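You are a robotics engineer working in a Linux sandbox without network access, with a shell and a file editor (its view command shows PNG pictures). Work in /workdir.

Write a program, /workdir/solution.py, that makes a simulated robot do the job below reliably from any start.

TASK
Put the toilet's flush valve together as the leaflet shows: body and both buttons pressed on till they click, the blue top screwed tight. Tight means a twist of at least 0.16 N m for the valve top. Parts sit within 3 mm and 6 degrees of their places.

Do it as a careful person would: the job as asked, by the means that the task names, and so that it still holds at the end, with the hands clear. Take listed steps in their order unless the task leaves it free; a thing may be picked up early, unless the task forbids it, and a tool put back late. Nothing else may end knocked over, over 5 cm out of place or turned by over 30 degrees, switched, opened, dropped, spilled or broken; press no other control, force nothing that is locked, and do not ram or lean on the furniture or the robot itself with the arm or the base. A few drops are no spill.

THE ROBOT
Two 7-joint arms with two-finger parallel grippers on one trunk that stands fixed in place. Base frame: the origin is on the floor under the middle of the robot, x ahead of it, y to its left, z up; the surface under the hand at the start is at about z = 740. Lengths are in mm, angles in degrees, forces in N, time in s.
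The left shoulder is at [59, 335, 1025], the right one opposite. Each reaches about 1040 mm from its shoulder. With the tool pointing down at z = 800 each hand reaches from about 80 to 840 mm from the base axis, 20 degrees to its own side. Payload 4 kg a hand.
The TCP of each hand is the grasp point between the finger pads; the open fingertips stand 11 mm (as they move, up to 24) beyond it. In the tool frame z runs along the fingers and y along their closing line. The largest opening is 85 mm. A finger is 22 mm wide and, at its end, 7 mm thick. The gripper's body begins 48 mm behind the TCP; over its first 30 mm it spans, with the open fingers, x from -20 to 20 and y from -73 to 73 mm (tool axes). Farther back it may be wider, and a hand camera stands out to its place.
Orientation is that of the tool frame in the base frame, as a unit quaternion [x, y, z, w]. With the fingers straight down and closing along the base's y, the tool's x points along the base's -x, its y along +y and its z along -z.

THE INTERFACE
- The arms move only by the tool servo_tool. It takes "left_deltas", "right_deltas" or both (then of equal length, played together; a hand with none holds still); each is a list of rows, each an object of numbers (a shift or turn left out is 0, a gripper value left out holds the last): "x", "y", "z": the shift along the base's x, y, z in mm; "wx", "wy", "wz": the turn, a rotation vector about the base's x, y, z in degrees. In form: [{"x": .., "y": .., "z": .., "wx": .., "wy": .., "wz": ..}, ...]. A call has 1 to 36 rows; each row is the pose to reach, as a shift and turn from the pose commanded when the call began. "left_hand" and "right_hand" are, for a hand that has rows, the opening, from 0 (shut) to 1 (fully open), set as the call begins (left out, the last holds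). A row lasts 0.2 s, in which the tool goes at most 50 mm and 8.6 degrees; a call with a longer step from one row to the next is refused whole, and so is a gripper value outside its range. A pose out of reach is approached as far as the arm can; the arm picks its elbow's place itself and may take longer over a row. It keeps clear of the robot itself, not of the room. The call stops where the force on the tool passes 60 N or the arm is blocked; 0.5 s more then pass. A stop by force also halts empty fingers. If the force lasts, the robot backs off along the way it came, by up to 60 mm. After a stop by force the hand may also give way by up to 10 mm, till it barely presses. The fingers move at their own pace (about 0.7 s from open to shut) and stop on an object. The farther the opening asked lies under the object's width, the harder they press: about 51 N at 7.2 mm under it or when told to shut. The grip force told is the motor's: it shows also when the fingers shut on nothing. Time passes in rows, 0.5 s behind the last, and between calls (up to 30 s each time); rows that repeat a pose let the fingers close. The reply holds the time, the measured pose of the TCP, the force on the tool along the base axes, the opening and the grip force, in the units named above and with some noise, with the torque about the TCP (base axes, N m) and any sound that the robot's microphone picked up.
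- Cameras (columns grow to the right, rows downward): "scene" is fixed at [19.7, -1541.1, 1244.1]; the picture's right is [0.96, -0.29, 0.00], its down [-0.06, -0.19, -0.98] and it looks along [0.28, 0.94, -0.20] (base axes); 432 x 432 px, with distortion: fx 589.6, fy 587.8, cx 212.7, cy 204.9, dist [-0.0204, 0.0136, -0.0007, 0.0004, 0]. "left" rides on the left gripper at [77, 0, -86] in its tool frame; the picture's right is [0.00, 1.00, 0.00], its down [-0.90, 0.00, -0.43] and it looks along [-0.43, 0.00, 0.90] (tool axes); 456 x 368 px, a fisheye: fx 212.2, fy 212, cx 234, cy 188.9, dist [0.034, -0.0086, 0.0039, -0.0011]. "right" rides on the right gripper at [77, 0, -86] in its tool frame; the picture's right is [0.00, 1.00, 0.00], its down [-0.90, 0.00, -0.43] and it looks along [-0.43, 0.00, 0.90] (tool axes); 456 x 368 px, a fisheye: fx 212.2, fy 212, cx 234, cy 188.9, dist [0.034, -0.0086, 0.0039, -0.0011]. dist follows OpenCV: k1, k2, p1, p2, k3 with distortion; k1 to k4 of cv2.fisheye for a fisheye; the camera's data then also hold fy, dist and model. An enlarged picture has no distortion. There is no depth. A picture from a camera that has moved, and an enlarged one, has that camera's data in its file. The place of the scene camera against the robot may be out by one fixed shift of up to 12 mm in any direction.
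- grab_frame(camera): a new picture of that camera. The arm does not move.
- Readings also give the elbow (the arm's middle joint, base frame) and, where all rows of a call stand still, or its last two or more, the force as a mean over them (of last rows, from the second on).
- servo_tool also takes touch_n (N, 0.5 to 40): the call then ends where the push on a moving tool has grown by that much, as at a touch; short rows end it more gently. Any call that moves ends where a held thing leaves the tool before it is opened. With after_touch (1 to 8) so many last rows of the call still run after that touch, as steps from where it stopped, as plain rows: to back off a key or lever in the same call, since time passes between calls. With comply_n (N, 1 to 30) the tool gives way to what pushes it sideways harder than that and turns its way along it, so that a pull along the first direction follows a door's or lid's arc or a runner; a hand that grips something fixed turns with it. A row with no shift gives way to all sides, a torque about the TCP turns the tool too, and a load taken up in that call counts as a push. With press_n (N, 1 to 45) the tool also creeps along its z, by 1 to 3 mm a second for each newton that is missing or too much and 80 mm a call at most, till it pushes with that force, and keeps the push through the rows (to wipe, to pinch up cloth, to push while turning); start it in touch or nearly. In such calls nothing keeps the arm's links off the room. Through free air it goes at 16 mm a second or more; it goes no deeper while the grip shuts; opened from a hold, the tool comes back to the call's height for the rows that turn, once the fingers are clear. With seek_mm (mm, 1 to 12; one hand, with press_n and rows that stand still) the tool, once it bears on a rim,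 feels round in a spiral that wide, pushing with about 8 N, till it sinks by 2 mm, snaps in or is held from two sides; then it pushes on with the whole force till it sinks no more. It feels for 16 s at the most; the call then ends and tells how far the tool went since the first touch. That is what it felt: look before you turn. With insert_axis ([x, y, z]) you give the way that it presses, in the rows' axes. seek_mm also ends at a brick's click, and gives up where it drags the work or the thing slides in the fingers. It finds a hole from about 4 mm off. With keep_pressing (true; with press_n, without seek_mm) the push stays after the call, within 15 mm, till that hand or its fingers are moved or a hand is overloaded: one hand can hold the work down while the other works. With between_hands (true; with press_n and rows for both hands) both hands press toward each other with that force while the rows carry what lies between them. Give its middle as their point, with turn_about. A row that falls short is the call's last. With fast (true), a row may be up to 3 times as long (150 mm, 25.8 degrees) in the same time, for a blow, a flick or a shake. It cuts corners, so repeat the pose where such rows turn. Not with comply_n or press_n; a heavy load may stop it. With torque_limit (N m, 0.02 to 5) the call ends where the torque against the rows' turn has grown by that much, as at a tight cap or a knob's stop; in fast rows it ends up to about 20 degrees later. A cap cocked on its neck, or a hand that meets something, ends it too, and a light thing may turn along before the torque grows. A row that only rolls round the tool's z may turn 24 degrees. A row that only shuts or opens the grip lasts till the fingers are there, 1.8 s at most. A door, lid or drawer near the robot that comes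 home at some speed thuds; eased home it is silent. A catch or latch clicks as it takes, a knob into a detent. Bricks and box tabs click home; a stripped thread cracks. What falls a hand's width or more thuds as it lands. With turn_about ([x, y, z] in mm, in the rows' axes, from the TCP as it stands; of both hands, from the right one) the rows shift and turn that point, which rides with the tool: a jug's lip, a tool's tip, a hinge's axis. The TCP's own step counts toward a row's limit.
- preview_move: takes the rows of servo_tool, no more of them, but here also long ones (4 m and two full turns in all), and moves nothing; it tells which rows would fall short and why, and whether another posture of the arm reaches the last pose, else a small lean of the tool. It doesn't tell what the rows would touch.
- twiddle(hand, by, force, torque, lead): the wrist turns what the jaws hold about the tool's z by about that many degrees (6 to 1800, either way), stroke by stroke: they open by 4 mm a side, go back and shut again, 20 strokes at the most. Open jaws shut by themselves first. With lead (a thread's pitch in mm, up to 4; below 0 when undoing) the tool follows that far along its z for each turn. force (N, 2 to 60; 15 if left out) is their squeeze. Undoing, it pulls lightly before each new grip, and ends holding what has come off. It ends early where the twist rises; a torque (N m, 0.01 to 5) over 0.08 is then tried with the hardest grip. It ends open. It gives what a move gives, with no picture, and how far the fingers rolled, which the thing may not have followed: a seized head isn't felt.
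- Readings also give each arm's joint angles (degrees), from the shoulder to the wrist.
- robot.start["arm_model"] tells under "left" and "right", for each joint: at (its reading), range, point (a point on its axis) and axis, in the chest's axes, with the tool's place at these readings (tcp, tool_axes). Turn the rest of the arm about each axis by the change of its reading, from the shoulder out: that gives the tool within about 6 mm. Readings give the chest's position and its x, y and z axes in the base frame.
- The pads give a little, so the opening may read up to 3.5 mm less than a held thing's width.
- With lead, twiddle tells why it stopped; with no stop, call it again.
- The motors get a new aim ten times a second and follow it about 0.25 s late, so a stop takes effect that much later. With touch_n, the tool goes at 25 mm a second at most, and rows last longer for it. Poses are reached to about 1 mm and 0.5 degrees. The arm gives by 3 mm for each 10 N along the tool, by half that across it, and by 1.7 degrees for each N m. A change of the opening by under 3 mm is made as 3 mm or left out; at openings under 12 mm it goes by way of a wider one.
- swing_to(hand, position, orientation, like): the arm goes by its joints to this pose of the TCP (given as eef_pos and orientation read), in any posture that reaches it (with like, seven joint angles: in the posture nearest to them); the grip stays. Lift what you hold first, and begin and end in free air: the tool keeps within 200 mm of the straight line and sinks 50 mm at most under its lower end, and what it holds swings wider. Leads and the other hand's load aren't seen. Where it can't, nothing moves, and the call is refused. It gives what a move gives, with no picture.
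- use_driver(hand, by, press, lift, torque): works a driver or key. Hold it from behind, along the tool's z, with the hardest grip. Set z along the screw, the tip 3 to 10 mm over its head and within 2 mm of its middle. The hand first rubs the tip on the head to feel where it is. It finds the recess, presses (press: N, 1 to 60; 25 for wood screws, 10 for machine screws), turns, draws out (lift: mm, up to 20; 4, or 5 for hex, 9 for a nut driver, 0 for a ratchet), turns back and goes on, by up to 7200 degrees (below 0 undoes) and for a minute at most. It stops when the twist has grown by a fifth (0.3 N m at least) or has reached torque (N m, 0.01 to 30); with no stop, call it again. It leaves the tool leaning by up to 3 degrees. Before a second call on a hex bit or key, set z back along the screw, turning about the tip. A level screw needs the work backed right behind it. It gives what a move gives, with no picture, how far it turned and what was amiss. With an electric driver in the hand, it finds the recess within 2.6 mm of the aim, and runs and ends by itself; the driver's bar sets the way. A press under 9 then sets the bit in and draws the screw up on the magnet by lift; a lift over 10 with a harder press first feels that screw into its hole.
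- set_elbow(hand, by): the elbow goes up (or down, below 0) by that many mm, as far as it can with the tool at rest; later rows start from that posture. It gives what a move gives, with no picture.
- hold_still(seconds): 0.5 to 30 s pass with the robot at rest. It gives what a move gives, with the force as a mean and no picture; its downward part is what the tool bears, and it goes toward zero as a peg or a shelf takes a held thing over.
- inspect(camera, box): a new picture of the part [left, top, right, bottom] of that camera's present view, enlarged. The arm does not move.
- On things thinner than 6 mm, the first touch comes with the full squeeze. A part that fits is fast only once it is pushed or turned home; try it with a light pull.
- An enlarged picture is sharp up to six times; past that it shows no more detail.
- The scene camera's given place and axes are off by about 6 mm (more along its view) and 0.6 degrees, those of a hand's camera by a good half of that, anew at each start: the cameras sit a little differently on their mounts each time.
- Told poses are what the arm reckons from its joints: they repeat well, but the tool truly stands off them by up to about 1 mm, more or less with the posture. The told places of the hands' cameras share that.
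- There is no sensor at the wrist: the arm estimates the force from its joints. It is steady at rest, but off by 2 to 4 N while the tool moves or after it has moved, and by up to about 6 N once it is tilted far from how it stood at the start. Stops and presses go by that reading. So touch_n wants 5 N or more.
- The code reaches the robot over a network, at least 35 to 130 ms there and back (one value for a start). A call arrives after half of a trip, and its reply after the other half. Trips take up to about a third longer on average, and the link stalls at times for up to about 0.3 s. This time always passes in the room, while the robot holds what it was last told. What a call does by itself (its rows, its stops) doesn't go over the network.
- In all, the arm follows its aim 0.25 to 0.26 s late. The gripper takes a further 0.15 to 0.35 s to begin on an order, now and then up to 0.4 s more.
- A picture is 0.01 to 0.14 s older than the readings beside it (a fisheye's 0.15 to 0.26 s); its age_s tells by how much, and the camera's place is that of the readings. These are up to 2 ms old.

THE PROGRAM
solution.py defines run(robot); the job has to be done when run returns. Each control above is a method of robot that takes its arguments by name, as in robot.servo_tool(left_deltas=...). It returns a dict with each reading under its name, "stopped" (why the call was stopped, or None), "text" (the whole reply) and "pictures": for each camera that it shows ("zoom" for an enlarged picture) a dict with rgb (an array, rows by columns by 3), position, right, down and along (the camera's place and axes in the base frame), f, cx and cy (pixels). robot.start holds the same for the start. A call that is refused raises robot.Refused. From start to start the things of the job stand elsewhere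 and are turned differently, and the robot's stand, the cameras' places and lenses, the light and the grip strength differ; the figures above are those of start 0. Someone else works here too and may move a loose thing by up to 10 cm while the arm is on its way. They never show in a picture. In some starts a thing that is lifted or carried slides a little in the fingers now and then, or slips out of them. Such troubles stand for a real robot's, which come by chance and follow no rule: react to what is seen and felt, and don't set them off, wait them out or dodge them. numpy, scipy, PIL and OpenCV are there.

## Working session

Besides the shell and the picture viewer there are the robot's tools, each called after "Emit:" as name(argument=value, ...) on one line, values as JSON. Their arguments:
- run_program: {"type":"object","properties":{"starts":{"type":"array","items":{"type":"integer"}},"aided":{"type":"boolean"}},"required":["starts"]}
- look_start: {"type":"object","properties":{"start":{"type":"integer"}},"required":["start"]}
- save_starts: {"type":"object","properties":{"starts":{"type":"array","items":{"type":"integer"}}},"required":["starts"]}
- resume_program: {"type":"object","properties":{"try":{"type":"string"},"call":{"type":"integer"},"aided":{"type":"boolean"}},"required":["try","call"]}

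Start 0 reads:
time_s: 0.0
left_eef_pos: [466.7, 278.4, 1049.1]
left_orientation: [-0.001, 1.0, 0.0, 0.0]
left_wrist_force: [0.0, 0.0, 0.0]
left_ft_torque: [0.0, 0.0, 0.0]
left_opening: 85.2
left_grasp_force: 0.1
left_joint angles: [-9.8, 15.9, -22.4, 88.6, 6.2, 76.7, 166.7]
left_elbow: [169.9, 355.0, 1429.9]
right_eef_pos: [438.6, -138.1, 1100.4]
right_orientation: [-0.001, 1.0, 0.0, 0.0]
right_wrist_force: [0.0, 0.0, 0.0]
right_ft_torque: [0.0, 0.0, 0.0]
right_opening: 85.2
right_grasp_force: 0.1
right_joint angles: [4.5, 18.0, -31.7, 77.8, 9.4, 86.8, 144.5]
right_elbow: [186.8, -325.8, 1426.1]
chest position: [-0.1, 0.2, 1024.8]
chest axes: [[1.0, 0.0004, 0.0], [-0.0004, 1.0, 0.0], [0.0, 0.0, 1.0]]
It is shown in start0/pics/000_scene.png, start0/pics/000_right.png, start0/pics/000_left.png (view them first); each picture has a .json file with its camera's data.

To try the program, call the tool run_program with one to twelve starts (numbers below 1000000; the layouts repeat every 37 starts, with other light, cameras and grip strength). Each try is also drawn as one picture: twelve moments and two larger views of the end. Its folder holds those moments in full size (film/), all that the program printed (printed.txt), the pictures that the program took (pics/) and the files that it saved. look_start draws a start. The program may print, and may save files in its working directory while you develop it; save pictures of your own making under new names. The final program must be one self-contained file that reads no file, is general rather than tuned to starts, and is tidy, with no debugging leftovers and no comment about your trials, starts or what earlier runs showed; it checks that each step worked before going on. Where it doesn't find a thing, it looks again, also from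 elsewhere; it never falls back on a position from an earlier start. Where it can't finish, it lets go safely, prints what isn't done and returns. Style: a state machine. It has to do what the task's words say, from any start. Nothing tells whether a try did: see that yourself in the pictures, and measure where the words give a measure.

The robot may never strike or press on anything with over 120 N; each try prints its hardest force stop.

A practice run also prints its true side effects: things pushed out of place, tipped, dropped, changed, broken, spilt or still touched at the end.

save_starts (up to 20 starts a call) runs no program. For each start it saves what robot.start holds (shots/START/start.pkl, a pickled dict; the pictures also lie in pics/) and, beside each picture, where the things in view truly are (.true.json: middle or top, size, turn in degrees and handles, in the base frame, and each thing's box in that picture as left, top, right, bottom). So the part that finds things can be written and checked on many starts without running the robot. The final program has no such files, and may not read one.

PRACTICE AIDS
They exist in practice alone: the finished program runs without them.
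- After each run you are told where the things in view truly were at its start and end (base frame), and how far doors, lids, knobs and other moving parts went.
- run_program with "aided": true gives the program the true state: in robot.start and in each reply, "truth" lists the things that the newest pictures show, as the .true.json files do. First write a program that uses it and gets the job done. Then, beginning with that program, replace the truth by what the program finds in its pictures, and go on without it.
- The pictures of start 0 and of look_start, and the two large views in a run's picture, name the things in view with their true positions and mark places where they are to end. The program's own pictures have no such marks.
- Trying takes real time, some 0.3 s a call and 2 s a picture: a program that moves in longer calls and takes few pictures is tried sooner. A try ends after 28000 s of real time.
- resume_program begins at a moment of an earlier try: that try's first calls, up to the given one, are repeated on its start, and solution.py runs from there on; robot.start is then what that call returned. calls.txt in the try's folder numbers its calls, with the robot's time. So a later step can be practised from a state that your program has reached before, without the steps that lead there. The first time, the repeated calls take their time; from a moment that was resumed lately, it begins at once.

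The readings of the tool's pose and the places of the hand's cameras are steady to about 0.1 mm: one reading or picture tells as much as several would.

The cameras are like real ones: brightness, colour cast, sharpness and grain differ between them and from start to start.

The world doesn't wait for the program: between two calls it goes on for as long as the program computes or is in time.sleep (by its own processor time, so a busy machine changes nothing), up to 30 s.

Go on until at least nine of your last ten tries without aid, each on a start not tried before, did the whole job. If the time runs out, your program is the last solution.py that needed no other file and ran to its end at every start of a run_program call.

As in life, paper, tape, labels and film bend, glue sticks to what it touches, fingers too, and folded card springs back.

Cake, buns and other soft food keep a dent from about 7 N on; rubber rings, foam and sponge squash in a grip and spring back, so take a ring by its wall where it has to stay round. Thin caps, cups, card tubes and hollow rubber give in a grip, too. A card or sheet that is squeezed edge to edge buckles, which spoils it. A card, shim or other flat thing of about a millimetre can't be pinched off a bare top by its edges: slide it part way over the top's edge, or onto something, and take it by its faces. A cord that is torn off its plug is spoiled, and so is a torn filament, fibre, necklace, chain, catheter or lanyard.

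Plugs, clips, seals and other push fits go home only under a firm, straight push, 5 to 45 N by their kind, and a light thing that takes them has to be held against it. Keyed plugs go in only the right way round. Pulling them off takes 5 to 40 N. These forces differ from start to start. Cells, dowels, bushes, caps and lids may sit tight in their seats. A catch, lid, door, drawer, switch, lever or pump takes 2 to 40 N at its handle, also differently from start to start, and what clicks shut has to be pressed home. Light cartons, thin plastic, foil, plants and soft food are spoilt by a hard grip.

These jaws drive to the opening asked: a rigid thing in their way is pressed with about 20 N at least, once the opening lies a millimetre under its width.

```bash
cd /workdir && ls -laR . | head -50 && cat start0/pics/*.json
```

```text
.:
total 16
drwxr-xr-x  4 agent agent 4096 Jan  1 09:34 .
drwxr-xr-x 22 root  root  4096 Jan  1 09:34 ..
drwxr-xr-x  2 agent agent 4096 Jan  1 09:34 pics
drwxr-xr-x  3 agent agent 4096 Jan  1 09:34 start0

./pics:
total 8
drwxr-xr-x 2 agent agent 4096 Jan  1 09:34 .
drwxr-xr-x 4 agent agent 4096 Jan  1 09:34 ..

./start0:
total 12
drwxr-xr-x 3 agent agent 4096 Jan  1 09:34 .
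drwxr-xr-x 4 agent agent 4096 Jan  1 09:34 ..
drwxr-xr-x 2 agent agent 4096 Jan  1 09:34 pics

./start0/pics:
total 804
drwxr-xr-x 2 agent agent   4096 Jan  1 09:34 .
drwxr-xr-x 3 agent agent   4096 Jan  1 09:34 ..
-rw-r--r-- 1 agent agent    268 Jan  1  1970 000_left.json
-rw-r--r-- 1 agent agent 265621 Jan  1  1970 000_left.png
-rw-r--r-- 1 agent agent    270 Jan  1  1970 000_right.json
-rw-r--r-- 1 agent agent 252092 Jan  1  1970 000_right.png
-rw-r--r-- 1 agent agent    276 Jan  1  1970 000_scene.json
-rw-r--r-- 1 agent agent 279439 Jan  1  1970 000_scene.png
{"position": [390.2, 278.3, 1136.0], "right": [-0.0011, 1.0, -0.0001], "down": [0.9028, 0.001, 0.4301], "along": [0.4301, 0.0003, -0.9028], "f": 212.2, "cx": 234.0, "cy": 188.9, "fy": 212.0, "dist": [0.034, -0.0086, 0.0039, -0.0011], "model": "fisheye", "age_s": 0.18}{"position": [362.6, -138.5, 1185.9], "right": [-0.0013, 1.0, 0.0007], "down": [0.9027, 0.0009, 0.4305], "along": [0.4305, 0.0011, -0.9027], "f": 212.2, "cx": 234.0, "cy": 188.9, "fy": 212.0, "dist": [0.034, -0.0086, 0.0039, -0.0011], "model": "fisheye", "age_s": 0.244}{"position": [19.7, -1541.1, 1244.1], "right": [0.9576, -0.2882, 0.0], "down": [-0.0585, -0.1943, -0.9792], "along": [0.2822, 0.9376, -0.2029], "f": 589.6, "cx": 212.7, "cy": 204.9, "fy": 587.8, "dist": [-0.0204, 0.0136, -0.0007, 0.0004, 0], "model": "radial", "age_s": 0.025}
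```

View /workdir/start0/pics/000_scene.png

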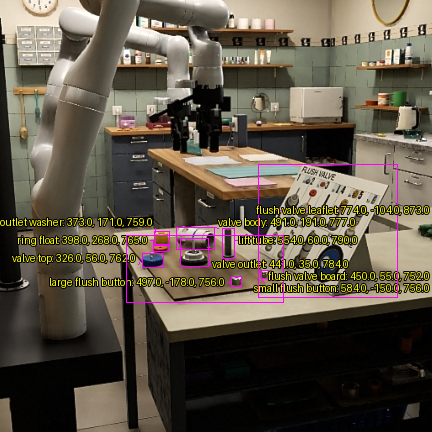

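View /workdir/start0/pics/000_right.png

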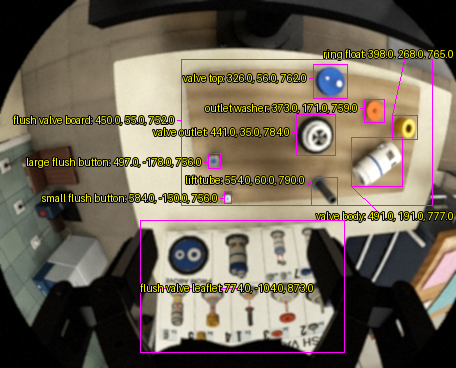

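View /workdir/start0/pics/000_left.png

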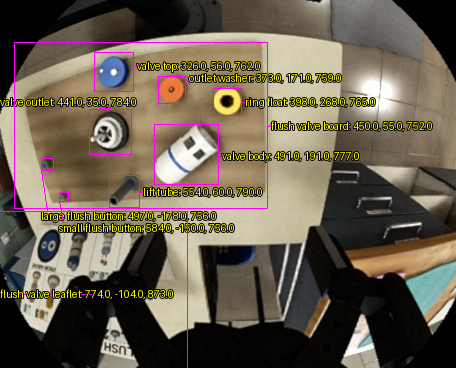

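Emit:
save_starts(starts=[0,1,2,3,4,5,6,7,8,9,10,11,12,13,14,15,16,17,18,19])

```text
shots/0: start.pkl, pics/000_scene.true.json, pics/000_right.true.json, pics/000_left.true.json
shots/1: start.pkl, pics/000_scene.true.json, pics/000_right.true.json, pics/000_left.true.json
shots/2: start.pkl, pics/000_scene.true.json, pics/000_right.true.json, pics/000_left.true.json
shots/3: start.pkl, pics/000_scene.true.json, pics/000_right.true.json, pics/000_left.true.json
shots/4: start.pkl, pics/000_scene.true.json, pics/000_right.true.json, pics/000_left.true.json
shots/5: start.pkl, pics/000_scene.true.json, pics/000_right.true.json, pics/000_left.true.json
shots/6: start.pkl, pics/000_scene.true.json, pics/000_right.true.json, pics/000_left.true.json
shots/7: start.pkl, pics/000_scene.true.json, pics/000_right.true.json, pics/000_left.true.json
shots/8: start.pkl, pics/000_scene.true.json, pics/000_right.true.json, pics/000_left.true.json
shots/9: start.pkl, pics/000_scene.true.json, pics/000_right.true.json, pics/000_left.true.json
shots/10: start.pkl, pics/000_scene.true.json, pics/000_right.true.json, pics/000_left.true.json
shots/11: start.pkl, pics/000_scene.true.json, pics/000_right.true.json, pics/000_left.true.json
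shots/12: start.pkl, pics/000_scene.true.json, pics/000_right.true.json, pics/000_left.true.json
shots/13: start.pkl, pics/000_scene.true.json, pics/000_right.true.json, pics/000_left.true.json
shots/14: start.pkl, pics/000_scene.true.json, pics/000_right.true.json, pics/000_left.true.json
shots/15: start.pkl, pics/000_scene.true.json, pics/000_right.true.json, pics/000_left.true.json
shots/16: start.pkl, pics/000_scene.true.json, pics/000_right.true.json, pics/000_left.true.json
shots/17: start.pkl, pics/000_scene.true.json, pics/000_right.true.json, pics/000_left.true.json
shots/18: start.pkl, pics/000_scene.true.json, pics/000_right.true.json, pics/000_left.true.json
shots/19: start.pkl, pics/000_scene.true.json, pics/000_right.true.json, pics/000_left.true.json
```

```bash
cd /workdir && nproc && free -g && python3 -c "import cv2, scipy, numpy, PIL; print(cv2.__version__, scipy.__version__, numpy.__version__, PIL.__version__)"; python3 --version; pip list 2>/dev/null | head -50
```

```text
2
               total        used        free      shared  buff/cache   available
Mem:               3           0           3           0           0           3
Swap:              0           0           0
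4.12.0 1.16.1 2.3.5 12.3.0
Python 3.13.15
```

```bash
cd /workdir && ls shots/0 shots/0/pics && cat shots/0/pics/000_right.true.json; echo; python3 -c "
import pickle
d=pickle.load(open('shots/0/start.pkl','rb'))
for k,v in d.items():
    if k=='pictures':
        for c,p in v.items():
            print(c,{kk:(vv if kk!='rgb' else vv.shape) for kk,vv in p.items()})
    else: print(k,v)
"
```

```text
shots/0:
pics
start.pkl

shots/0/pics:
000_left.json
000_left.png
000_left.true.json
000_right.json
000_right.png
000_right.true.json
000_scene.json
000_scene.png
000_scene.true.json
{"time_s": 0.0, "things": [{"name": "valve outlet", "centre": [441.0, 35.0, 784.0], "size": [80.0, 80.0, 72.0], "yaw": -133.0, "tilt": 0, "foot_top_z": [748.0, 820.0], "box": [296, 114, 335, 155]}, {"name": "outlet washer", "centre": [373.0, 171.0, 759.0], "size": [44.0, 44.0, 6.0], "yaw": -87.0, "tilt": 0, "foot_top_z": [756.0, 762.0], "box": [364, 99, 384, 122]}, {"name": "lift tube", "centre": [554.0, 60.0, 790.0], "size": [36.0, 36.0, 84.0], "yaw": -158.0, "tilt": 0, "foot_top_z": [748.0, 832.0], "box": [311, 177, 337, 205]}, {"name": "ring float", "centre": [398.0, 268.0, 765.0], "size": [44.0, 44.0, 34.0], "yaw": -87.0, "tilt": 0, "foot_top_z": [748.0, 782.0], "box": [392, 115, 417, 139]}, {"name": "valve body", "centre": [491.0, 191.0, 777.0], "size": [58.0, 58.0, 108.0], "yaw": -53.0, "tilt": 90, "foot_top_z": [748.0, 806.0], "box": [351, 137, 402, 186]}, {"name": "valve top", "centre": [326.0, 56.0, 762.0], "size": [59.0, 59.0, 29.0], "yaw": -106.0, "tilt": 0, "foot_top_z": [748.0, 777.0], "box": [313, 64, 347, 98]}, {"name": "large flush button", "centre": [497.0, -178.0, 756.0], "size": [26.0, 26.0, 17.0], "yaw": -57.0, "tilt": 0, "foot_top_z": [748.0, 765.0], "box": [208, 153, 220,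 168]}, {"name": "small flush button", "centre": [584.0, -150.0, 756.0], "size": [18.0, 18.0, 17.0], "yaw": 166.0, "tilt": 0, "foot_top_z": [748.0, 765.0], "box": [224, 191, 231, 203]}, {"name": "flush valve board", "centre": [450.0, 55.0, 752.0], "size": [560.0, 290.0, 24.0], "yaw": -87.0, "tilt": 0, "foot_top_z": [740.0, 764.0], "box": [181, 59, 432, 205]}, {"name": "flush valve leaflet", "centre": [774.0, -104.0, 873.0], "size": [420.0, 193.0, 265.0], "yaw": -86.0, "tilt": 0, "foot_top_z": [740.0, 1005.0], "box": [140, 220, 344, 352]}]}
stopped None
text time_s: 0.0
left_eef_pos: [466.7, 278.4, 1049.1]
left_orientation: [-0.001, 1.0, 0.0, 0.0]
left_wrist_force: [0.0, 0.0, 0.0]
left_ft_torque: [0.0, 0.0, 0.0]
left_opening: 85.2
left_grasp_force: 0.1
left_joint angles: [-9.8, 15.9, -22.4, 88.6, 6.2, 76.7, 166.7]
left_elbow: [169.9, 355.0, 1429.9]
right_eef_pos: [438.6, -138.1, 1100.4]
right_orientation: [-0.001, 1.0, 0.0, 0.0]
right_wrist_force: [0.0, 0.0, 0.0]
right_ft_torque: [0.0, 0.0, 0.0]
right_opening: 85.2
right_grasp_force: 0.1
right_joint angles: [4.5, 18.0, -31.7, 77.8, 9.4, 86.8, 144.5]
right_elbow: [186.8, -325.8, 1426.1]
chest position: [-0.1, 0.2, 1024.8]
chest axes: [[1.0, 0.0004, 0.0], [-0.0004, 1.0, 0.0], [0.0, 0.0, 1.0]]
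time_s 0.0
left_eef_pos [466.7, 278.4, 1049.1]
left_orientation [-0.001, 1.0, 0.0, 0.0]
left_wrist_force [0.0, 0.0, 0.0]
left_ft_torque [0.0, 0.0, 0.0]
left_opening 85.2
left_grasp_force 0.1
left_joint angles [-9.8, 15.9, -22.4, 88.6, 6.2, 76.7, 166.7]
left_elbow [169.9, 355.0, 1429.9]
right_eef_pos [438.6, -138.1, 1100.4]
right_orientation [-0.001, 1.0, 0.0, 0.0]
right_wrist_force [0.0, 0.0, 0.0]
right_ft_torque [0.0, 0.0, 0.0]
right_opening 85.2
right_grasp_force 0.1
right_joint angles [4.5, 18.0, -31.7, 77.8, 9.4, 86.8, 144.5]
right_elbow [186.8, -325.8, 1426.1]
chest position [-0.1, 0.2, 1024.8]
chest axes [[1.0, 0.0004, 0.0], [-0.0004, 1.0, 0.0], [0.0, 0.0, 1.0]]
scene {'position': array([   19.7, -1541.1,  1244.1]), 'right': array([ 0.9576, -0.2882,  0.    ]), 'down': array([-0.0585, -0.1943, -0.9792]), 'along': array([ 0.2822,  0.9376, -0.2029]), 'f': 589.6, 'cx': 212.7, 'cy': 204.9, 'fy': 587.8, 'dist': array([-0.0204,  0.0136, -0.0007,  0.0004,  0.    ]), 'model': 'radial', 'age_s': 0.025, 'rgb': (432, 432, 3)}
right {'position': array([ 362.6, -138.5, 1185.9]), 'right': array([-1.3e-03,  1.0e+00,  7.0e-04]), 'down': array([9.027e-01, 9.000e-04, 4.305e-01]), 'along': array([ 0.4305,  0.0011, -0.9027]), 'f': 212.2, 'cx': 234.0, 'cy': 188.9, 'fy': 212.0, 'dist': array([ 0.034 , -0.0086,  0.0039, -0.0011]), 'model': 'fisheye', 'age_s': 0.244, 'rgb': (368, 456, 3)}
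left {'position': array([ 390.2,  278.3, 1136. ]), 'right': array([-1.1e-03,  1.0e+00, -1.0e-04]), 'down': array([0.9028, 0.001 , 0.4301]), 'along': array([ 4.301e-01,  3.000e-04, -9.028e-01]), 'f': 212.2, 'cx': 234.0, 'cy': 188.9, 'fy': 212.0, 'dist': array([ 0.034 , -0.0086,  0.0039, -0.0011]), 'model': 'fisheye', 'age_s': 0.18, 'rgb': (368, 456, 3)}
arm_model {'left': {'at': [-9.76, 15.89, -22.37, 88.61, 6.16, 76.7, 166.71], 'range': [[-175.0, 175.0], [-126.0, 126.0], [-175.0, 175.0], [2.0, 145.0], [-175.0, 175.0], [-117.0, 117.0], [-175.0, 175.0]], 'point': [[60.0, 330.0, -128.4], [59.1, 335.3, 0.0], [114.8, 351.3, 202.3], [170.2, 354.9, 405.4], [366.4, 302.2, 358.2], [466.7, 278.4, 333.8], [466.7, 278.2, 166.4]], 'axis': [[0.0, 0.0, -1.0], [-0.1695, 0.9855, 0.0], [0.2698, 0.0464, 0.9618], [0.204, 0.9734, -0.1042], [0.9474, -0.2231, -0.2296], [0.2293, 0.9734, 0.0003], [0.0004, 0.0002, -1.0]], 'slides': [False, False, False, False, False, False, False], 'tcp': [466.8, 278.3, 24.3], 'tool_axes': [[-1.0, -0.0005, -0.0004], [-0.0005, 1.0, 0.0002], [0.0004, 0.0002, -1.0]]}, 'right': {'at': [4.55, 17.98, -31.74, 77.76, 9.36, 86.81, 144.51], 'range': [[-175.0, 175.0], [-126.0, 126.0], [-175.0, 175.0], [2.0, 145.0], [-175.0, 175.0], [-117.0, 117.0], [-175.0, 175.0]], 'point': [[60.0, -330.0, -128.4], [60.4, -335.4, 0.0], [125.7, -336.6, 200.1], [186.8, -326.3, 401.3], [352.5, -200.2, 390.9], [438.5, -138.5, 385.0], [438.5, -138.3, 217.6]], 'axis': [[0.0, 0.0, 1.0], [-0.0793, 0.9969, 0.0], [-0.3077, -0.0245, -0.9512], [-0.5662, 0.8081, 0.1623], [-0.8125, -0.5803, 0.0549], [-0.5812, 0.8138, 0.0], [-0.0007, -0.0005, 1.0]], 'slides': [False, False, False, False, False, False, False], 'tcp': [438.6, -138.3, 75.5], 'tool_axes': [[-1.0, -0.0008, -0.0007], [-0.0008, 1.0, 0.0005], [0.0007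, 0.0005, -1.0]]}}
```

```bash
cd /workdir && cat > solution.py <<'EOF'
import numpy as np
from PIL import Image
def run(robot):
    def z(cam, box, name):
        r = robot.inspect(camera=cam, box=box)
        p = r['pictures']['zoom']
        print(name, {k:(v if k!='rgb' else v.shape) for k,v in p.items()})
        print(r['text'][:300])
        Image.fromarray(p['rgb']).save(name+'.png')
    z('right',[135,215,350,360],'leaf_all')
    z('right',[140,220,250,300],'leaf_a')
    z('right',[240,220,350,300],'leaf_b')
    z('right',[140,280,250,360],'leaf_c')
    z('right',[240,280,350,360],'leaf_d')
    z('scene',[260,160,400,300],'leaf_s')
    z('scene',[130,200,270,310],'parts_s')
    z('right',[285,105,345,165],'outlet')
    z('right',[300,55,360,105],'top')
    z('left',[140,110,230,200],'body')
EOF
python3 - <<'EOF'
import json
for s in range(20):
    t=json.load(open(f'/workdir/shots/{s}/pics/000_right.true.json'))
    t2=json.load(open(f'/workdir/shots/{s}/pics/000_left.true.json'))
    t3=json.load(open(f'/workdir/shots/{s}/pics/000_scene.true.json'))
    d={}
    for tt in (t,t2,t3):
        for x in tt['things']: d[x['name']]=x
    print('start',s)
    for k,x in d.items(): print('   ',k,x['centre'],x['size'],x['yaw'],x['tilt'],x['foot_top_z'])
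EOF
```

```text
start 0
    valve outlet [441.0, 35.0, 784.0] [80.0, 80.0, 72.0] -133.0 0 [748.0, 820.0]
    outlet washer [373.0, 171.0, 759.0] [44.0, 44.0, 6.0] -87.0 0 [756.0, 762.0]
    lift tube [554.0, 60.0, 790.0] [36.0, 36.0, 84.0] -158.0 0 [748.0, 832.0]
    ring float [398.0, 268.0, 765.0] [44.0, 44.0, 34.0] -87.0 0 [748.0, 782.0]
    valve body [491.0, 191.0, 777.0] [58.0, 58.0, 108.0] -53.0 90 [748.0, 806.0]
    valve top [326.0, 56.0, 762.0] [59.0, 59.0, 29.0] -106.0 0 [748.0, 777.0]
    large flush button [497.0, -178.0, 756.0] [26.0, 26.0, 17.0] -57.0 0 [748.0, 765.0]
    small flush button [584.0, -150.0, 756.0] [18.0, 18.0, 17.0] 166.0 0 [748.0, 765.0]
    flush valve board [450.0, 55.0, 752.0] [560.0, 290.0, 24.0] -87.0 0 [740.0, 764.0]
    flush valve leaflet [774.0, -104.0, 873.0] [420.0, 193.0, 265.0] -86.0 0 [740.0, 1005.0]
start 1
    valve outlet [534.0, -158.0, 784.0] [80.0, 80.0, 72.0] 43.0 0 [748.0, 820.0]
    outlet washer [494.0, 24.0, 759.0] [44.0, 44.0, 6.0] -92.0 0 [756.0, 762.0]
    lift tube [427.0, -105.0, 790.0] [36.0, 36.0, 84.0] -77.0 0 [748.0, 832.0]
    ring float [527.0, 118.0, 765.0] [44.0, 44.0, 34.0] -92.0 0 [748.0, 782.0]
    valve body [691.0, -7.0, 777.0] [58.0, 58.0, 108.0] 95.0 90 [748.0, 806.0]
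    valve top [564.0, -365.0, 762.0] [59.0, 59.0, 29.0] -134.0 0 [748.0, 777.0]
    large flush button [696.0, -213.0, 756.0] [26.0, 26.0, 17.0] 113.0 0 [748.0, 765.0]
    small flush button [552.0, 30.0, 756.0] [18.0, 18.0, 17.0] 76.0 0 [748.0, 765.0]
    flush valve board [560.0, -98.0, 752.0] [560.0, 290.0, 24.0] -92.0 0 [740.0, 764.0]
    flush valve leaflet [879.0, -251.0, 873.0] [420.0, 193.0, 265.0] -82.0 0 [740.0, 1005.0]
start 2
    valve outlet [554.0, -70.0, 784.0] [80.0, 80.0, 72.0] -82.0 0 [748.0, 820.0]
    outlet washer [486.0, 35.0, 759.0] [44.0, 44.0, 6.0] -93.0 0 [756.0, 762.0]
    lift tube [608.0, -184.0, 790.0] [36.0, 36.0, 84.0] 125.0 0 [748.0, 832.0]
    ring float [521.0, 128.0, 765.0] [44.0, 44.0, 34.0] -93.0 0 [748.0, 782.0]
    valve body [524.0, -286.0, 777.0] [58.0, 58.0, 108.0] -39.0 90 [748.0, 806.0]
    valve top [428.0, -77.0, 762.0] [59.0, 59.0, 29.0] 8.0 0 [748.0, 777.0]
    large flush button [432.0, 14.0, 756.0] [26.0, 26.0, 17.0] 135.0 0 [748.0, 765.0]
    small flush button [645.0, -38.0, 756.0] [18.0, 18.0, 17.0] -136.0 0 [748.0, 765.0]
    flush valve board [549.0, -89.0, 752.0] [560.0, 290.0, 24.0] -93.0 0 [740.0, 764.0]
start 3
    valve outlet [516.0, 26.0, 784.0] [80.0, 80.0, 72.0] -117.0 0 [748.0, 820.0]
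    outlet washer [439.0, 178.0, 759.0] [44.0, 44.0, 6.0] -90.0 0 [756.0, 762.0]
    lift tube [618.0, 52.0, 790.0] [36.0, 36.0, 84.0] 125.0 0 [748.0, 832.0]
    ring float [470.0, 272.0, 765.0] [44.0, 44.0, 34.0] -90.0 0 [748.0, 782.0]
    valve body [612.0, -102.0, 777.0] [58.0, 58.0, 108.0] 138.0 90 [748.0, 806.0]
    valve top [456.0, -112.0, 762.0] [59.0, 59.0, 29.0] -91.0 0 [748.0, 777.0]
    large flush button [341.0, -105.0, 749.0] [26.0, 26.0, 17.0] -166.0 0 [740.0, 757.0]
    small flush button [436.0, 49.0, 756.0] [18.0, 18.0, 17.0] 30.0 0 [748.0, 765.0]
    flush valve board [509.0, 57.0, 752.0] [560.0, 290.0, 24.0] -90.0 0 [740.0, 764.0]
start 4
    valve outlet [440.0, 135.0, 784.0] [80.0, 80.0, 72.0] 147.0 0 [748.0, 820.0]
    outlet washer [389.0, 237.0, 759.0] [44.0, 44.0, 6.0] -91.0 0 [756.0, 762.0]
    lift tube [558.0, 227.0, 790.0] [36.0, 36.0, 84.0] 139.0 0 [748.0, 832.0]
    ring float [421.0, 332.0, 765.0] [44.0, 44.0, 34.0] -91.0 0 [748.0, 782.0]
    valve body [580.0, 59.0, 777.0] [58.0, 58.0, 108.0] 40.0 90 [748.0, 806.0]
    valve top [539.0, -116.0, 762.0] [59.0, 59.0, 29.0] 149.0 0 [748.0, 777.0]
    large flush button [298.0, -117.0, 754.0] [26.0, 26.0, 17.0] -19.0 32 [738.0, 769.0]
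    small flush button [298.0, 132.0, 749.0] [18.0, 18.0, 17.0] -87.0 90 [738.0, 759.0]
    flush valve leaflet [785.0, -38.0, 873.0] [420.0, 193.0, 265.0] -82.0 0 [740.0, 1005.0]
    flush valve board [456.0, 116.0, 752.0] [560.0, 290.0, 24.0] -91.0 0 [740.0, 764.0]
start 5
    valve outlet [497.0, -42.0, 784.0] [80.0, 80.0, 72.0] -32.0 0 [748.0, 820.0]
    outlet washer [449.0, 64.0, 759.0] [44.0, 44.0, 6.0] -93.0 0 [756.0, 762.0]
    lift tube [602.0, -3.0, 790.0] [36.0, 36.0, 84.0] -54.0 0 [748.0, 832.0]
    ring float [483.0, 157.0, 765.0] [44.0, 44.0, 34.0] -93.0 0 [748.0, 782.0]
    valve body [616.0, -290.0, 777.0] [58.0, 58.0, 108.0] 52.0 90 [748.0, 806.0]
    valve top [357.0, -175.0, 762.0] [59.0, 59.0, 29.0] 115.0 16 [737.0, 786.0]
    large flush button [377.0, -300.0, 756.0] [26.0, 26.0, 17.0] 36.0 0 [748.0, 765.0]
    small flush button [565.0, -154.0, 756.0] [18.0, 18.0, 17.0] -74.0 0 [748.0, 765.0]
    flush valve board [513.0, -59.0, 752.0] [560.0, 290.0, 24.0] -93.0 0 [740.0, 764.0]
    flush valve leaflet [812.0, -231.0, 873.0] [420.0, 193.0, 265.0] -87.0 0 [740.0, 1005.0]
start 6
    valve outlet [516.0, 133.0, 784.0] [80.0, 80.0, 72.0] 47.0 0 [748.0, 820.0]
    outlet washer [456.0, 227.0, 759.0] [44.0, 44.0, 6.0] -93.0 0 [756.0, 762.0]
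    lift tube [646.0, 20.0, 790.0] [36.0, 36.0, 84.0] 129.0 0 [748.0, 832.0]
    ring float [490.0, 320.0, 765.0] [44.0, 44.0, 34.0] -93.0 0 [748.0, 782.0]
    valve body [512.0, -5.0, 777.0] [58.0, 58.0, 108.0] -64.0 90 [748.0, 806.0]
    valve top [393.0, 100.0, 762.0] [59.0, 59.0, 29.0] 53.0 0 [748.0, 777.0]
    large flush button [400.0, -104.0, 756.0] [26.0, 26.0, 17.0] 37.0 0 [748.0, 765.0]
    small flush button [385.0, -6.0, 756.0] [18.0, 18.0, 17.0] 140.0 0 [748.0, 765.0]
    flush valve board [520.0, 104.0, 752.0] [560.0, 290.0, 24.0] -93.0 0 [740.0, 764.0]
    flush valve leaflet [830.0, -21.0, 873.0] [420.0, 193.0, 265.0] -93.0 0 [740.0, 1005.0]
start 7
    valve outlet [592.0, 73.0, 784.0] [80.0, 80.0, 72.0] -147.0 0 [748.0, 820.0]
    outlet washer [485.0, 165.0, 759.0] [44.0, 44.0, 6.0] -90.0 0 [756.0, 762.0]
    lift tube [422.0, -14.0, 790.0] [36.0, 36.0, 84.0] -88.0 0 [748.0, 832.0]
    ring float [515.0, 260.0, 765.0] [44.0, 44.0, 34.0] -90.0 0 [748.0, 782.0]
    valve body [658.0, -127.0, 777.0] [58.0, 58.0, 108.0] -152.0 90 [748.0, 806.0]
    valve top [536.0, -210.0, 762.0] [59.0, 59.0, 29.0] -158.0 0 [748.0, 777.0]
    large flush button [553.0, 182.0, 757.0] [26.0, 26.0, 17.0] 71.0 0 [748.0, 765.0]
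    small flush button [395.0, -188.0, 749.0] [18.0, 18.0, 17.0] -90.0 90 [736.0, 762.0]
    flush valve board [555.0, 45.0, 752.0] [560.0, 290.0, 24.0] -90.0 0 [740.0, 764.0]
    flush valve leaflet [878.0, -90.0, 873.0] [420.0, 193.0, 265.0] -90.0 0 [740.0, 1005.0]
start 8
    valve outlet [510.0, -32.0, 784.0] [80.0, 80.0, 72.0] -90.0 0 [748.0, 820.0]
    outlet washer [437.0, 53.0, 759.0] [44.0, 44.0, 6.0] -91.0 0 [756.0, 762.0]
    lift tube [592.0, -79.0, 790.0] [36.0, 36.0, 84.0] 151.0 0 [748.0, 832.0]
    ring float [468.0, 148.0, 765.0] [44.0, 44.0, 34.0] -91.0 0 [748.0, 782.0]
    valve body [606.0, -166.0, 777.0] [58.0, 58.0, 108.0] -49.0 90 [748.0, 806.0]
    valve top [563.0, -285.0, 762.0] [59.0, 59.0, 29.0] 37.0 0 [748.0, 777.0]
    large flush button [453.0, -133.0, 756.0] [26.0, 26.0, 17.0] 77.0 0 [748.0, 765.0]
    small flush button [370.0, -237.0, 756.0] [18.0, 18.0, 17.0] -18.0 0 [748.0, 765.0]
    flush valve board [506.0, -67.0, 752.0] [560.0, 290.0, 24.0] -91.0 0 [740.0, 764.0]
    flush valve leaflet [837.0, -171.0, 873.0] [420.0, 193.0, 265.0] -94.0 0 [740.0, 1005.0]
start 9
    valve outlet [593.0, -66.0, 784.0] [80.0, 80.0, 72.0] 93.0 0 [748.0, 820.0]
    outlet washer [485.0, 115.0, 759.0] [44.0, 44.0, 6.0] -90.0 0 [756.0, 762.0]
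    lift tube [571.0, 74.0, 790.0] [36.0, 36.0, 84.0] -4.0 0 [748.0, 832.0]
    ring float [515.0, 210.0, 765.0] [44.0, 44.0, 34.0] -90.0 0 [748.0, 782.0]
    valve body [475.0, -5.0, 777.0] [58.0, 58.0, 108.0] -126.0 90 [748.0, 806.0]
    valve top [542.0, -157.0, 762.0] [59.0, 59.0, 29.0] -78.0 0 [748.0, 777.0]
    large flush button [384.0, -65.0, 749.0] [26.0, 26.0, 17.0] 101.0 0 [740.0, 757.0]
    small flush button [452.0, -326.0, 749.0] [18.0, 18.0, 17.0] -105.0 0 [740.0, 757.0]
    flush valve board [555.0, -5.0, 752.0] [560.0, 290.0, 24.0] -90.0 0 [740.0, 764.0]
    filter housing [608.0, 68.0, 629.0] [56.0, 56.0, 123.0] 0.0 0 [568.0, 691.0]
start 10
    valve outlet [530.0, 105.0, 784.0] [80.0, 80.0, 72.0] -92.0 0 [748.0, 820.0]
    outlet washer [440.0, 229.0, 759.0] [44.0, 44.0, 6.0] -92.0 0 [756.0, 762.0]
    lift tube [408.0, 137.0, 790.0] [36.0, 36.0, 84.0] -61.0 0 [748.0, 832.0]
    ring float [474.0, 323.0, 765.0] [44.0, 44.0, 34.0] -92.0 0 [748.0, 782.0]
    valve body [417.0, -40.0, 777.0] [58.0, 58.0, 108.0] -164.0 90 [748.0, 806.0]
    valve top [470.0, -187.0, 760.0] [59.0, 59.0, 29.0] 52.0 12 [738.0, 782.0]
    large flush button [461.0, 106.0, 756.0] [26.0, 26.0, 17.0] -5.0 0 [748.0, 765.0]
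    small flush button [525.0, 24.0, 756.0] [18.0, 18.0, 17.0] -91.0 0 [748.0, 765.0]
    flush valve board [505.0, 106.0, 752.0] [560.0, 290.0, 24.0] -92.0 0 [740.0, 764.0]
start 11
    valve outlet [504.0, 4.0, 784.0] [80.0, 80.0, 72.0] -179.0 0 [748.0, 820.0]
    outlet washer [430.0, 110.0, 759.0] [44.0, 44.0, 6.0] -86.0 0 [756.0, 762.0]
    lift tube [622.0, 77.0, 790.0] [36.0, 36.0, 84.0] 10.0 0 [748.0, 832.0]
    ring float [453.0, 207.0, 765.0] [44.0, 44.0, 34.0] -86.0 0 [748.0, 782.0]
    valve body [418.0, -276.0, 777.0] [58.0, 58.0, 108.0] -88.0 90 [748.0, 806.0]
    valve top [588.0, -89.0, 762.0] [59.0, 59.0, 29.0] -108.0 0 [748.0, 777.0]
    large flush button [370.0, -88.0, 756.0] [26.0, 26.0, 17.0] 64.0 0 [748.0, 765.0]
    small flush button [513.0, 77.0, 756.0] [18.0, 18.0, 17.0] 99.0 0 [748.0, 765.0]
    flush valve board [508.0, -4.0, 752.0] [560.0, 290.0, 24.0] -86.0 0 [740.0, 764.0]
    flush valve leaflet [810.0, -192.0, 873.0] [420.0, 193.0, 265.0] -86.0 0 [740.0, 1005.0]
start 12
    valve outlet [427.0, 51.0, 784.0] [80.0, 80.0, 72.0] -26.0 0 [748.0, 820.0]
    outlet washer [320.0, 145.0, 759.0] [44.0, 44.0, 6.0] -87.0 0 [756.0, 762.0]
    lift tube [584.0, -41.0, 781.0] [36.0, 36.0, 84.0] 165.0 48 [737.0, 825.0]
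    ring float [346.0, 241.0, 765.0] [44.0, 44.0, 34.0] -87.0 0 [748.0, 782.0]
    valve body [478.0, -220.0, 777.0] [58.0, 58.0, 108.0] -2.0 90 [748.0, 806.0]
    valve top [285.0, -222.0, 762.0] [59.0, 59.0, 29.0] 128.0 0 [748.0, 777.0]
    large flush button [339.0, 4.0, 756.0] [26.0, 26.0, 17.0] 111.0 0 [748.0, 765.0]
    small flush button [384.0, 161.0, 757.0] [18.0, 18.0, 17.0] 133.0 0 [748.0, 765.0]
    flush valve leaflet [685.0, -89.0, 873.0] [420.0, 193.0, 265.0] -91.0 0 [740.0, 1005.0]
    flush valve board [396.0, 28.0, 752.0] [560.0, 290.0, 24.0] -87.0 0 [740.0, 764.0]
start 13
    valve outlet [509.0, -71.0, 784.0] [80.0, 80.0, 72.0] -113.0 0 [748.0, 820.0]
    outlet washer [444.0, 63.0, 759.0] [44.0, 44.0, 6.0] -91.0 0 [756.0, 762.0]
    lift tube [374.0, -106.0, 790.0] [36.0, 36.0, 84.0] -113.0 0 [748.0, 832.0]
    ring float [476.0, 157.0, 765.0] [44.0, 44.0, 34.0] -91.0 0 [748.0, 782.0]
    valve body [540.0, -222.0, 777.0] [58.0, 58.0, 108.0] 143.0 90 [748.0, 806.0]
    valve top [641.0, 1.0, 762.0] [59.0, 59.0, 29.0] 102.0 0 [748.0, 777.0]
    large flush button [357.0, -13.0, 753.0] [26.0, 26.0, 17.0] -84.0 23 [739.0, 766.0]
    small flush button [618.0, -253.0, 756.0] [18.0, 18.0, 17.0] -106.0 0 [748.0, 765.0]
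    flush valve board [511.0, -59.0, 752.0] [560.0, 290.0, 24.0] -91.0 0 [740.0, 764.0]
start 14
    valve outlet [429.0, -64.0, 784.0] [80.0, 80.0, 72.0] -174.0 0 [748.0, 820.0]
    outlet washer [395.0, 84.0, 759.0] [44.0, 44.0, 6.0] -89.0 0 [756.0, 762.0]
    lift tube [564.0, -40.0, 790.0] [36.0, 36.0, 84.0] 93.0 0 [748.0, 832.0]
    ring float [423.0, 180.0, 765.0] [44.0, 44.0, 34.0] -89.0 0 [748.0, 782.0]
    valve body [473.0, -270.0, 777.0] [58.0, 58.0, 108.0] -143.0 90 [748.0, 806.0]
    valve top [522.0, 29.0, 762.0] [59.0, 59.0, 29.0] 99.0 0 [748.0, 777.0]
    large flush button [333.0, -143.0, 756.0] [26.0, 26.0, 17.0] -174.0 0 [748.0, 765.0]
    small flush button [503.0, 95.0, 756.0] [18.0, 18.0, 17.0] 167.0 0 [748.0, 765.0]
    flush valve board [468.0, -34.0, 752.0] [560.0, 290.0, 24.0] -89.0 0 [740.0, 764.0]
    flush valve leaflet [749.0, -195.0, 873.0] [420.0, 193.0, 265.0] -85.0 0 [740.0, 1005.0]
start 15
    valve outlet [450.0, -32.0, 784.0] [80.0, 80.0, 72.0] 102.0 0 [748.0, 820.0]
    outlet washer [400.0, 95.0, 759.0] [44.0, 44.0, 6.0] -91.0 0 [756.0, 762.0]
    lift tube [290.0, -23.0, 782.0] [36.0, 36.0, 84.0] -71.0 0 [740.0, 824.0]
    ring float [433.0, 189.0, 765.0] [44.0, 44.0, 34.0] -91.0 0 [748.0, 782.0]
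    valve body [566.0, 79.0, 777.0] [58.0, 58.0, 108.0] -114.0 90 [748.0, 806.0]
    valve top [351.0, -231.0, 762.0] [59.0, 59.0, 29.0] 5.0 0 [748.0, 777.0]
    large flush button [558.0, -97.0, 756.0] [26.0, 26.0, 17.0] 100.0 0 [748.0, 765.0]
    small flush button [368.0, 30.0, 756.0] [18.0, 18.0, 17.0] -144.0 0 [748.0, 765.0]
    flush valve leaflet [750.0, -134.0, 873.0] [420.0, 193.0, 265.0] -91.0 0 [740.0, 1005.0]
    flush valve board [468.0, -27.0, 752.0] [560.0, 290.0, 24.0] -91.0 0 [740.0, 764.0]
start 16
    valve outlet [642.0, 45.0, 784.0] [80.0, 80.0, 72.0] 37.0 0 [748.0, 820.0]
    outlet washer [536.0, 53.0, 759.0] [44.0, 44.0, 6.0] -43.0 0 [756.0, 762.0]
    lift tube [621.0, -63.0, 790.0] [36.0, 36.0, 84.0] -122.0 0 [748.0, 832.0]
    ring float [487.0, 140.0, 765.0] [44.0, 44.0, 34.0] -43.0 0 [748.0, 782.0]
    valve body [725.0, 144.0, 777.0] [58.0, 58.0, 108.0] 94.0 90 [748.0, 806.0]
    valve top [891.0, -190.0, 759.0] [59.0, 59.0, 29.0] 76.0 9 [738.0, 779.0]
    large flush button [644.0, -126.0, 756.0] [26.0, 26.0, 17.0] -75.0 0 [748.0, 765.0]
    small flush button [805.0, 44.0, 756.0] [18.0, 18.0, 17.0] 51.0 0 [748.0, 765.0]
    flush valve board [671.0, 22.0, 752.0] [560.0, 290.0, 24.0] -43.0 0 [740.0, 764.0]
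start 17
    valve outlet [433.0, -37.0, 784.0] [80.0, 80.0, 72.0] 18.0 0 [748.0, 820.0]
    outlet washer [326.0, 60.0, 759.0] [44.0, 44.0, 6.0] -88.0 0 [756.0, 762.0]
    lift tube [267.0, -173.0, 790.0] [36.0, 36.0, 84.0] -93.0 0 [748.0, 832.0]
    ring float [353.0, 156.0, 765.0] [44.0, 44.0, 34.0] -88.0 0 [748.0, 782.0]
    valve body [527.0, -219.0, 777.0] [58.0, 58.0, 108.0] 40.0 90 [748.0, 806.0]
    valve top [400.0, -359.0, 759.0] [59.0, 59.0, 29.0] -154.0 10 [738.0, 780.0]
    large flush button [523.0, -43.0, 756.0] [26.0, 26.0, 17.0] 87.0 0 [748.0, 765.0]
    small flush button [493.0, -121.0, 756.0] [18.0, 18.0, 17.0] -69.0 0 [748.0, 765.0]
    flush valve leaflet [717.0, -183.0, 873.0] [420.0, 193.0, 265.0] -91.0 0 [740.0, 1005.0]
    flush valve board [399.0, -58.0, 752.0] [560.0, 290.0, 24.0] -88.0 0 [740.0, 764.0]
start 18
    valve outlet [674.0, 7.0, 784.0] [80.0, 80.0, 72.0] 99.0 0 [748.0, 820.0]
    outlet washer [692.0, 179.0, 759.0] [44.0, 44.0, 6.0] -135.0 0 [756.0, 762.0]
    lift tube [806.0, -7.0, 790.0] [36.0, 36.0, 84.0] 71.0 0 [748.0, 832.0]
    ring float [781.0, 225.0, 765.0] [44.0, 44.0, 34.0] -135.0 0 [748.0, 782.0]
    valve body [508.0, 60.0, 777.0] [58.0, 58.0, 108.0] -109.0 90 [748.0, 806.0]
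    valve top [528.0, -133.0, 762.0] [59.0, 59.0, 29.0] -71.0 0 [748.0, 777.0]
    large flush button [596.0, -191.0, 756.0] [26.0, 26.0, 17.0] -80.0 0 [748.0, 765.0]
    small flush button [607.0, 105.0, 756.0] [18.0, 18.0, 17.0] -173.0 0 [748.0, 765.0]
    flush valve board [657.0, 44.0, 752.0] [560.0, 290.0, 24.0] -135.0 0 [740.0, 764.0]
    flush valve leaflet [788.0, -314.0, 873.0] [420.0, 193.0, 265.0] -146.0 0 [740.0, 1005.0]
start 19
    valve outlet [419.0, 9.0, 784.0] [80.0, 80.0, 72.0] 128.0 0 [748.0, 820.0]
    outlet washer [373.0, 150.0, 759.0] [44.0, 44.0, 6.0] -86.0 0 [756.0, 762.0]
    lift tube [576.0, 70.0, 790.0] [36.0, 36.0, 84.0] 13.0 0 [748.0, 832.0]
    ring float [397.0, 247.0, 765.0] [44.0, 44.0, 34.0] -86.0 0 [748.0, 782.0]
    valve body [543.0, 168.0, 777.0] [58.0, 58.0, 108.0] 175.0 90 [748.0, 806.0]
    valve top [303.0, -40.0, 761.0] [59.0, 59.0, 29.0] 90.0 14 [739.0, 783.0]
    large flush button [308.0, 81.0, 756.0] [26.0, 26.0, 17.0] -150.0 0 [748.0, 765.0]
    small flush button [435.0, -184.0, 756.0] [18.0, 18.0, 17.0] -46.0 0 [748.0, 765.0]
    flush valve board [451.0, 35.0, 752.0] [560.0, 290.0, 24.0] -86.0 0 [740.0, 764.0]
```

Emit:
run_program(starts=[0])

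```text
start 0: the program ran to its end; ended at 3 s after 10 calls; force stops 0; side effects: none; picture: runs/002_start0/film.png
truly, at the start (base frame, mm): valve outlet middle [441.0, 35.0, 784.0], turned -133.0 degrees; outlet washer middle [373.0, 171.0, 759.0], turned -87.0 degrees; lift tube middle [554.0, 60.0, 790.0], turned -158.0 degrees; ring float middle [398.0, 268.0, 765.0], turned -87.0 degrees; valve body middle [491.0, 191.0, 777.0], turned -53.0 degrees; valve top middle [326.0, 56.0, 762.0], turned -106.0 degrees; large flush button middle [497.0, -178.0, 756.0], turned -57.0 degrees; small flush button middle [584.0, -150.0, 756.0], turned 166.0 degrees; flush valve board middle [450.0, 55.0, 752.0], turned -87.0 degrees; flush valve leaflet middle [774.0, -104.0, 873.0], turned -86.0 degrees
truly, at the end (base frame, mm): valve outlet middle [441.0, 35.0, 784.0], turned -133.0 degrees; outlet washer middle [373.0, 171.0, 759.0], turned -87.0 degrees; lift tube middle [554.0, 60.0, 790.0], turned -158.0 degrees; ring float middle [398.0, 268.0, 765.0], turned -87.0 degrees; valve body middle [491.0, 191.0, 777.0], turned -53.0 degrees; valve top middle [326.0, 56.0, 762.0], turned -106.0 degrees; large flush button middle [497.0, -178.0, 756.0], turned -57.0 degrees; small flush button middle [584.0, -150.0, 756.0], turned 166.0 degrees; flush valve board middle [450.0, 55.0, 752.0], turned -87.0 degrees; flush valve leaflet middle [774.0, -104.0, 873.0], turned -86.0 degrees
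 array([ 362.6, -138.7, 1185.9]), 'right': array([-1.e-03,  1.e+00,  7.e-04]), 'down': array([9.027e-01, 6.000e-04, 4.303e-01]), 'along': array([ 0.4303,  0.001 , -0.9027]), 'f': 716.1, 'cx': -20.6, 'cy': -53.5, 'age_s': 0.24, 'rgb': (456, 456, 3)}
3.37 times; it has an f, cx and cy of its own
leaf_c {'position': array([ 362.5, -138.7, 1185.9]), 'right': array([-1.e-03,  1.e+00,  7.e-04]), 'down': array([9.027e-01, 6.000e-04, 4.304e-01]), 'along': array([ 0.4304,  0.001 , -0.9027]), 'f': 650.9, 'cx': 394.2, 'cy': -279.9, 'age_s': 0.233, 'rgb': (456, 456, 3)}
3.07 times; it has an f, cx and cy of its own
leaf_d {'position': array([ 362.5, -138.5, 1186. ]), 'right': array([-1.4e-03,  1.0e+00,  7.0e-04]), 'down': array([0.9026, 0.001 , 0.4306]), 'along': array([ 0.4306,  0.0011, -0.9026]), 'f': 604.2, 'cx': -18.2, 'cy': -259.7, 'age_s': 0.235, 'rgb': (456, 456, 3)}
2.85 times; it has an f, cx and cy of its own
leaf_s {'position': array([   19.7, -1541.1,  1244.1]), 'right': array([ 0.9576, -0.2882,  0.    ]), 'down': array([-0.0585, -0.1943, -0.9792]), 'along': array([ 0.2822,  0.9376, -0.2029]), 'f': 1810.0, 'cx': -144.9, 'cy': 138.3, 'age_s': 0.029, 'rgb': (432, 432, 3)}
3.07 times; it has an f, cx and cy of its own
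parts_s {'position': array([   19.7, -1541.1,  1244.1]), 'right': array([ 0.9576, -0.2882,  0.    ]), 'down': array([-0.0585, -0.1943, -0.9792]), 'along': array([ 0.2822,  0.9376, -0.2029]), 'f': 1817.6, 'cx': 255.2, 'cy': 60.6, 'age_s': 0.049, 'rgb': (432, 432, 3)}
3.08 times; it has an f, cx and cy of its own
outlet {'position': array([ 362.6, -138.5, 1185.9]), 'right': array([-1.4e-03,  1.0e+00,  7.0e-04]), 'down': array([9.027e-01, 9.000e-04, 4.304e-01]), 'along': array([ 0.4304,  0.0011, -0.9027]), 'f': 1273.7, 'cx': -312.8, 'cy': 591.6, 'age_s': 0.231, 'rgb': (456, 456, 3)}
6.00 times; it has an f, cx and cy of its own
top {'position': array([ 362.6, -138.5, 1185.9]), 'right': array([-1.4e-03,  1.0e+00,  7.0e-04]), 'down': array([9.027e-01, 9.000e-04, 4.304e-01]), 'along': array([ 0.4304,  0.0012, -0.9027]), 'f': 1034.4, 'cx': -349.0, 'cy': 877.6, 'age_s': 0.22, 'rgb': (456, 456, 3)}
4.87 times; it has an f, cx and cy of its own
body {'position': array([ 390.3,  278.1, 1136. ]), 'right': array([-1.1e-03,  1.0e+00, -1.0e-04]), 'down': array([0.9028, 0.0011, 0.4301]), 'along': array([ 4.301e-01,  4.000e-04, -9.028e-01]), 'f': 960.4, 'cx': 474.1, 'cy': 400.0, 'age_s': 0.168, 'rgb': (456, 456, 3)}
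4.53 times; it has an f, cx and cy of its own
```

```bash
cd /workdir && ls -R runs/002_start0 | head -60; cat runs/002_start0/calls.txt; cat > montage.py <<'EOF'
import sys
from PIL import Image, ImageDraw
def montage(files,out,cols=3,scale=1.0,rot=0):
    ims=[Image.open(f).convert('RGB') for f in files]
    if rot: ims=[i.rotate(rot,expand=True) for i in ims]
    ims=[i.resize((int(i.width*scale),int(i.height*scale)),Image.LANCZOS) for i in ims]
    w=max(i.width for i in ims);h=max(i.height for i in ims)
    rows=(len(ims)+cols-1)//cols
    M=Image.new('RGB',(w*cols,h*rows))
    for k,i in enumerate(ims):
        d=ImageDraw.Draw(i); d.text((3,3),'/'.join(files[k].split('/')[-3:])[-40:],fill=(255,255,0))
        M.paste(i,((k%cols)*w,(k//cols)*h))
    M.save(out)
if __name__=='__main__':
    out=sys.argv[1];cols=int(sys.argv[2]);scale=float(sys.argv[3]);rot=int(sys.argv[4])
    montage(sys.argv[5:],out,cols,scale,rot)
EOF
cd runs/002_start0; python3 ../../montage.py /workdir/m.png 2 1.3 180 leaf_d.png leaf_c.png leaf_b.png leaf_a.png; python3 ../../montage.py /workdir/m2.png 3 1 0 leaf_all.png leaf_s.png parts_s.png outlet.png top.png body.png
```

```text
runs/002_start0:
body.png
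calls.txt
film
film.png
leaf_a.png
leaf_all.png
leaf_b.png
leaf_c.png
leaf_d.png
leaf_s.png
outlet.png
parts_s.png
pics
printed.txt
solution.py
top.png

runs/002_start0/film:
00_0s.png
01_0s.png
02_0s.png
03_0s.png
04_0s.png
05_0s.png
06_3s.png
07_3s.png
08_3s.png
09_3s.png
10_3s.png
11_3s.png

runs/002_start0/pics:
000_left.json
000_left.png
000_right.json
000_right.png
000_scene.json
000_scene.png
001_zoom.json
001_zoom.png
002_zoom.json
002_zoom.png
003_zoom.json
003_zoom.png
004_zoom.json
004_zoom.png
005_zoom.json
005_zoom.png
006_zoom.json
006_zoom.png
007_zoom.json
007_zoom.png
008_zoom.json
008_zoom.png
009_zoom.json
009_zoom.png
010_zoom.json
010_zoom.png
1 0.1 s inspect
2 0.3 s inspect
3 0.6 s inspect
4 0.9 s inspect
5 1.2 s inspect
6 1.4 s inspect
7 1.7 s inspect
8 1.9 s inspect
9 2.2 s inspect
10 2.5 s inspect
```

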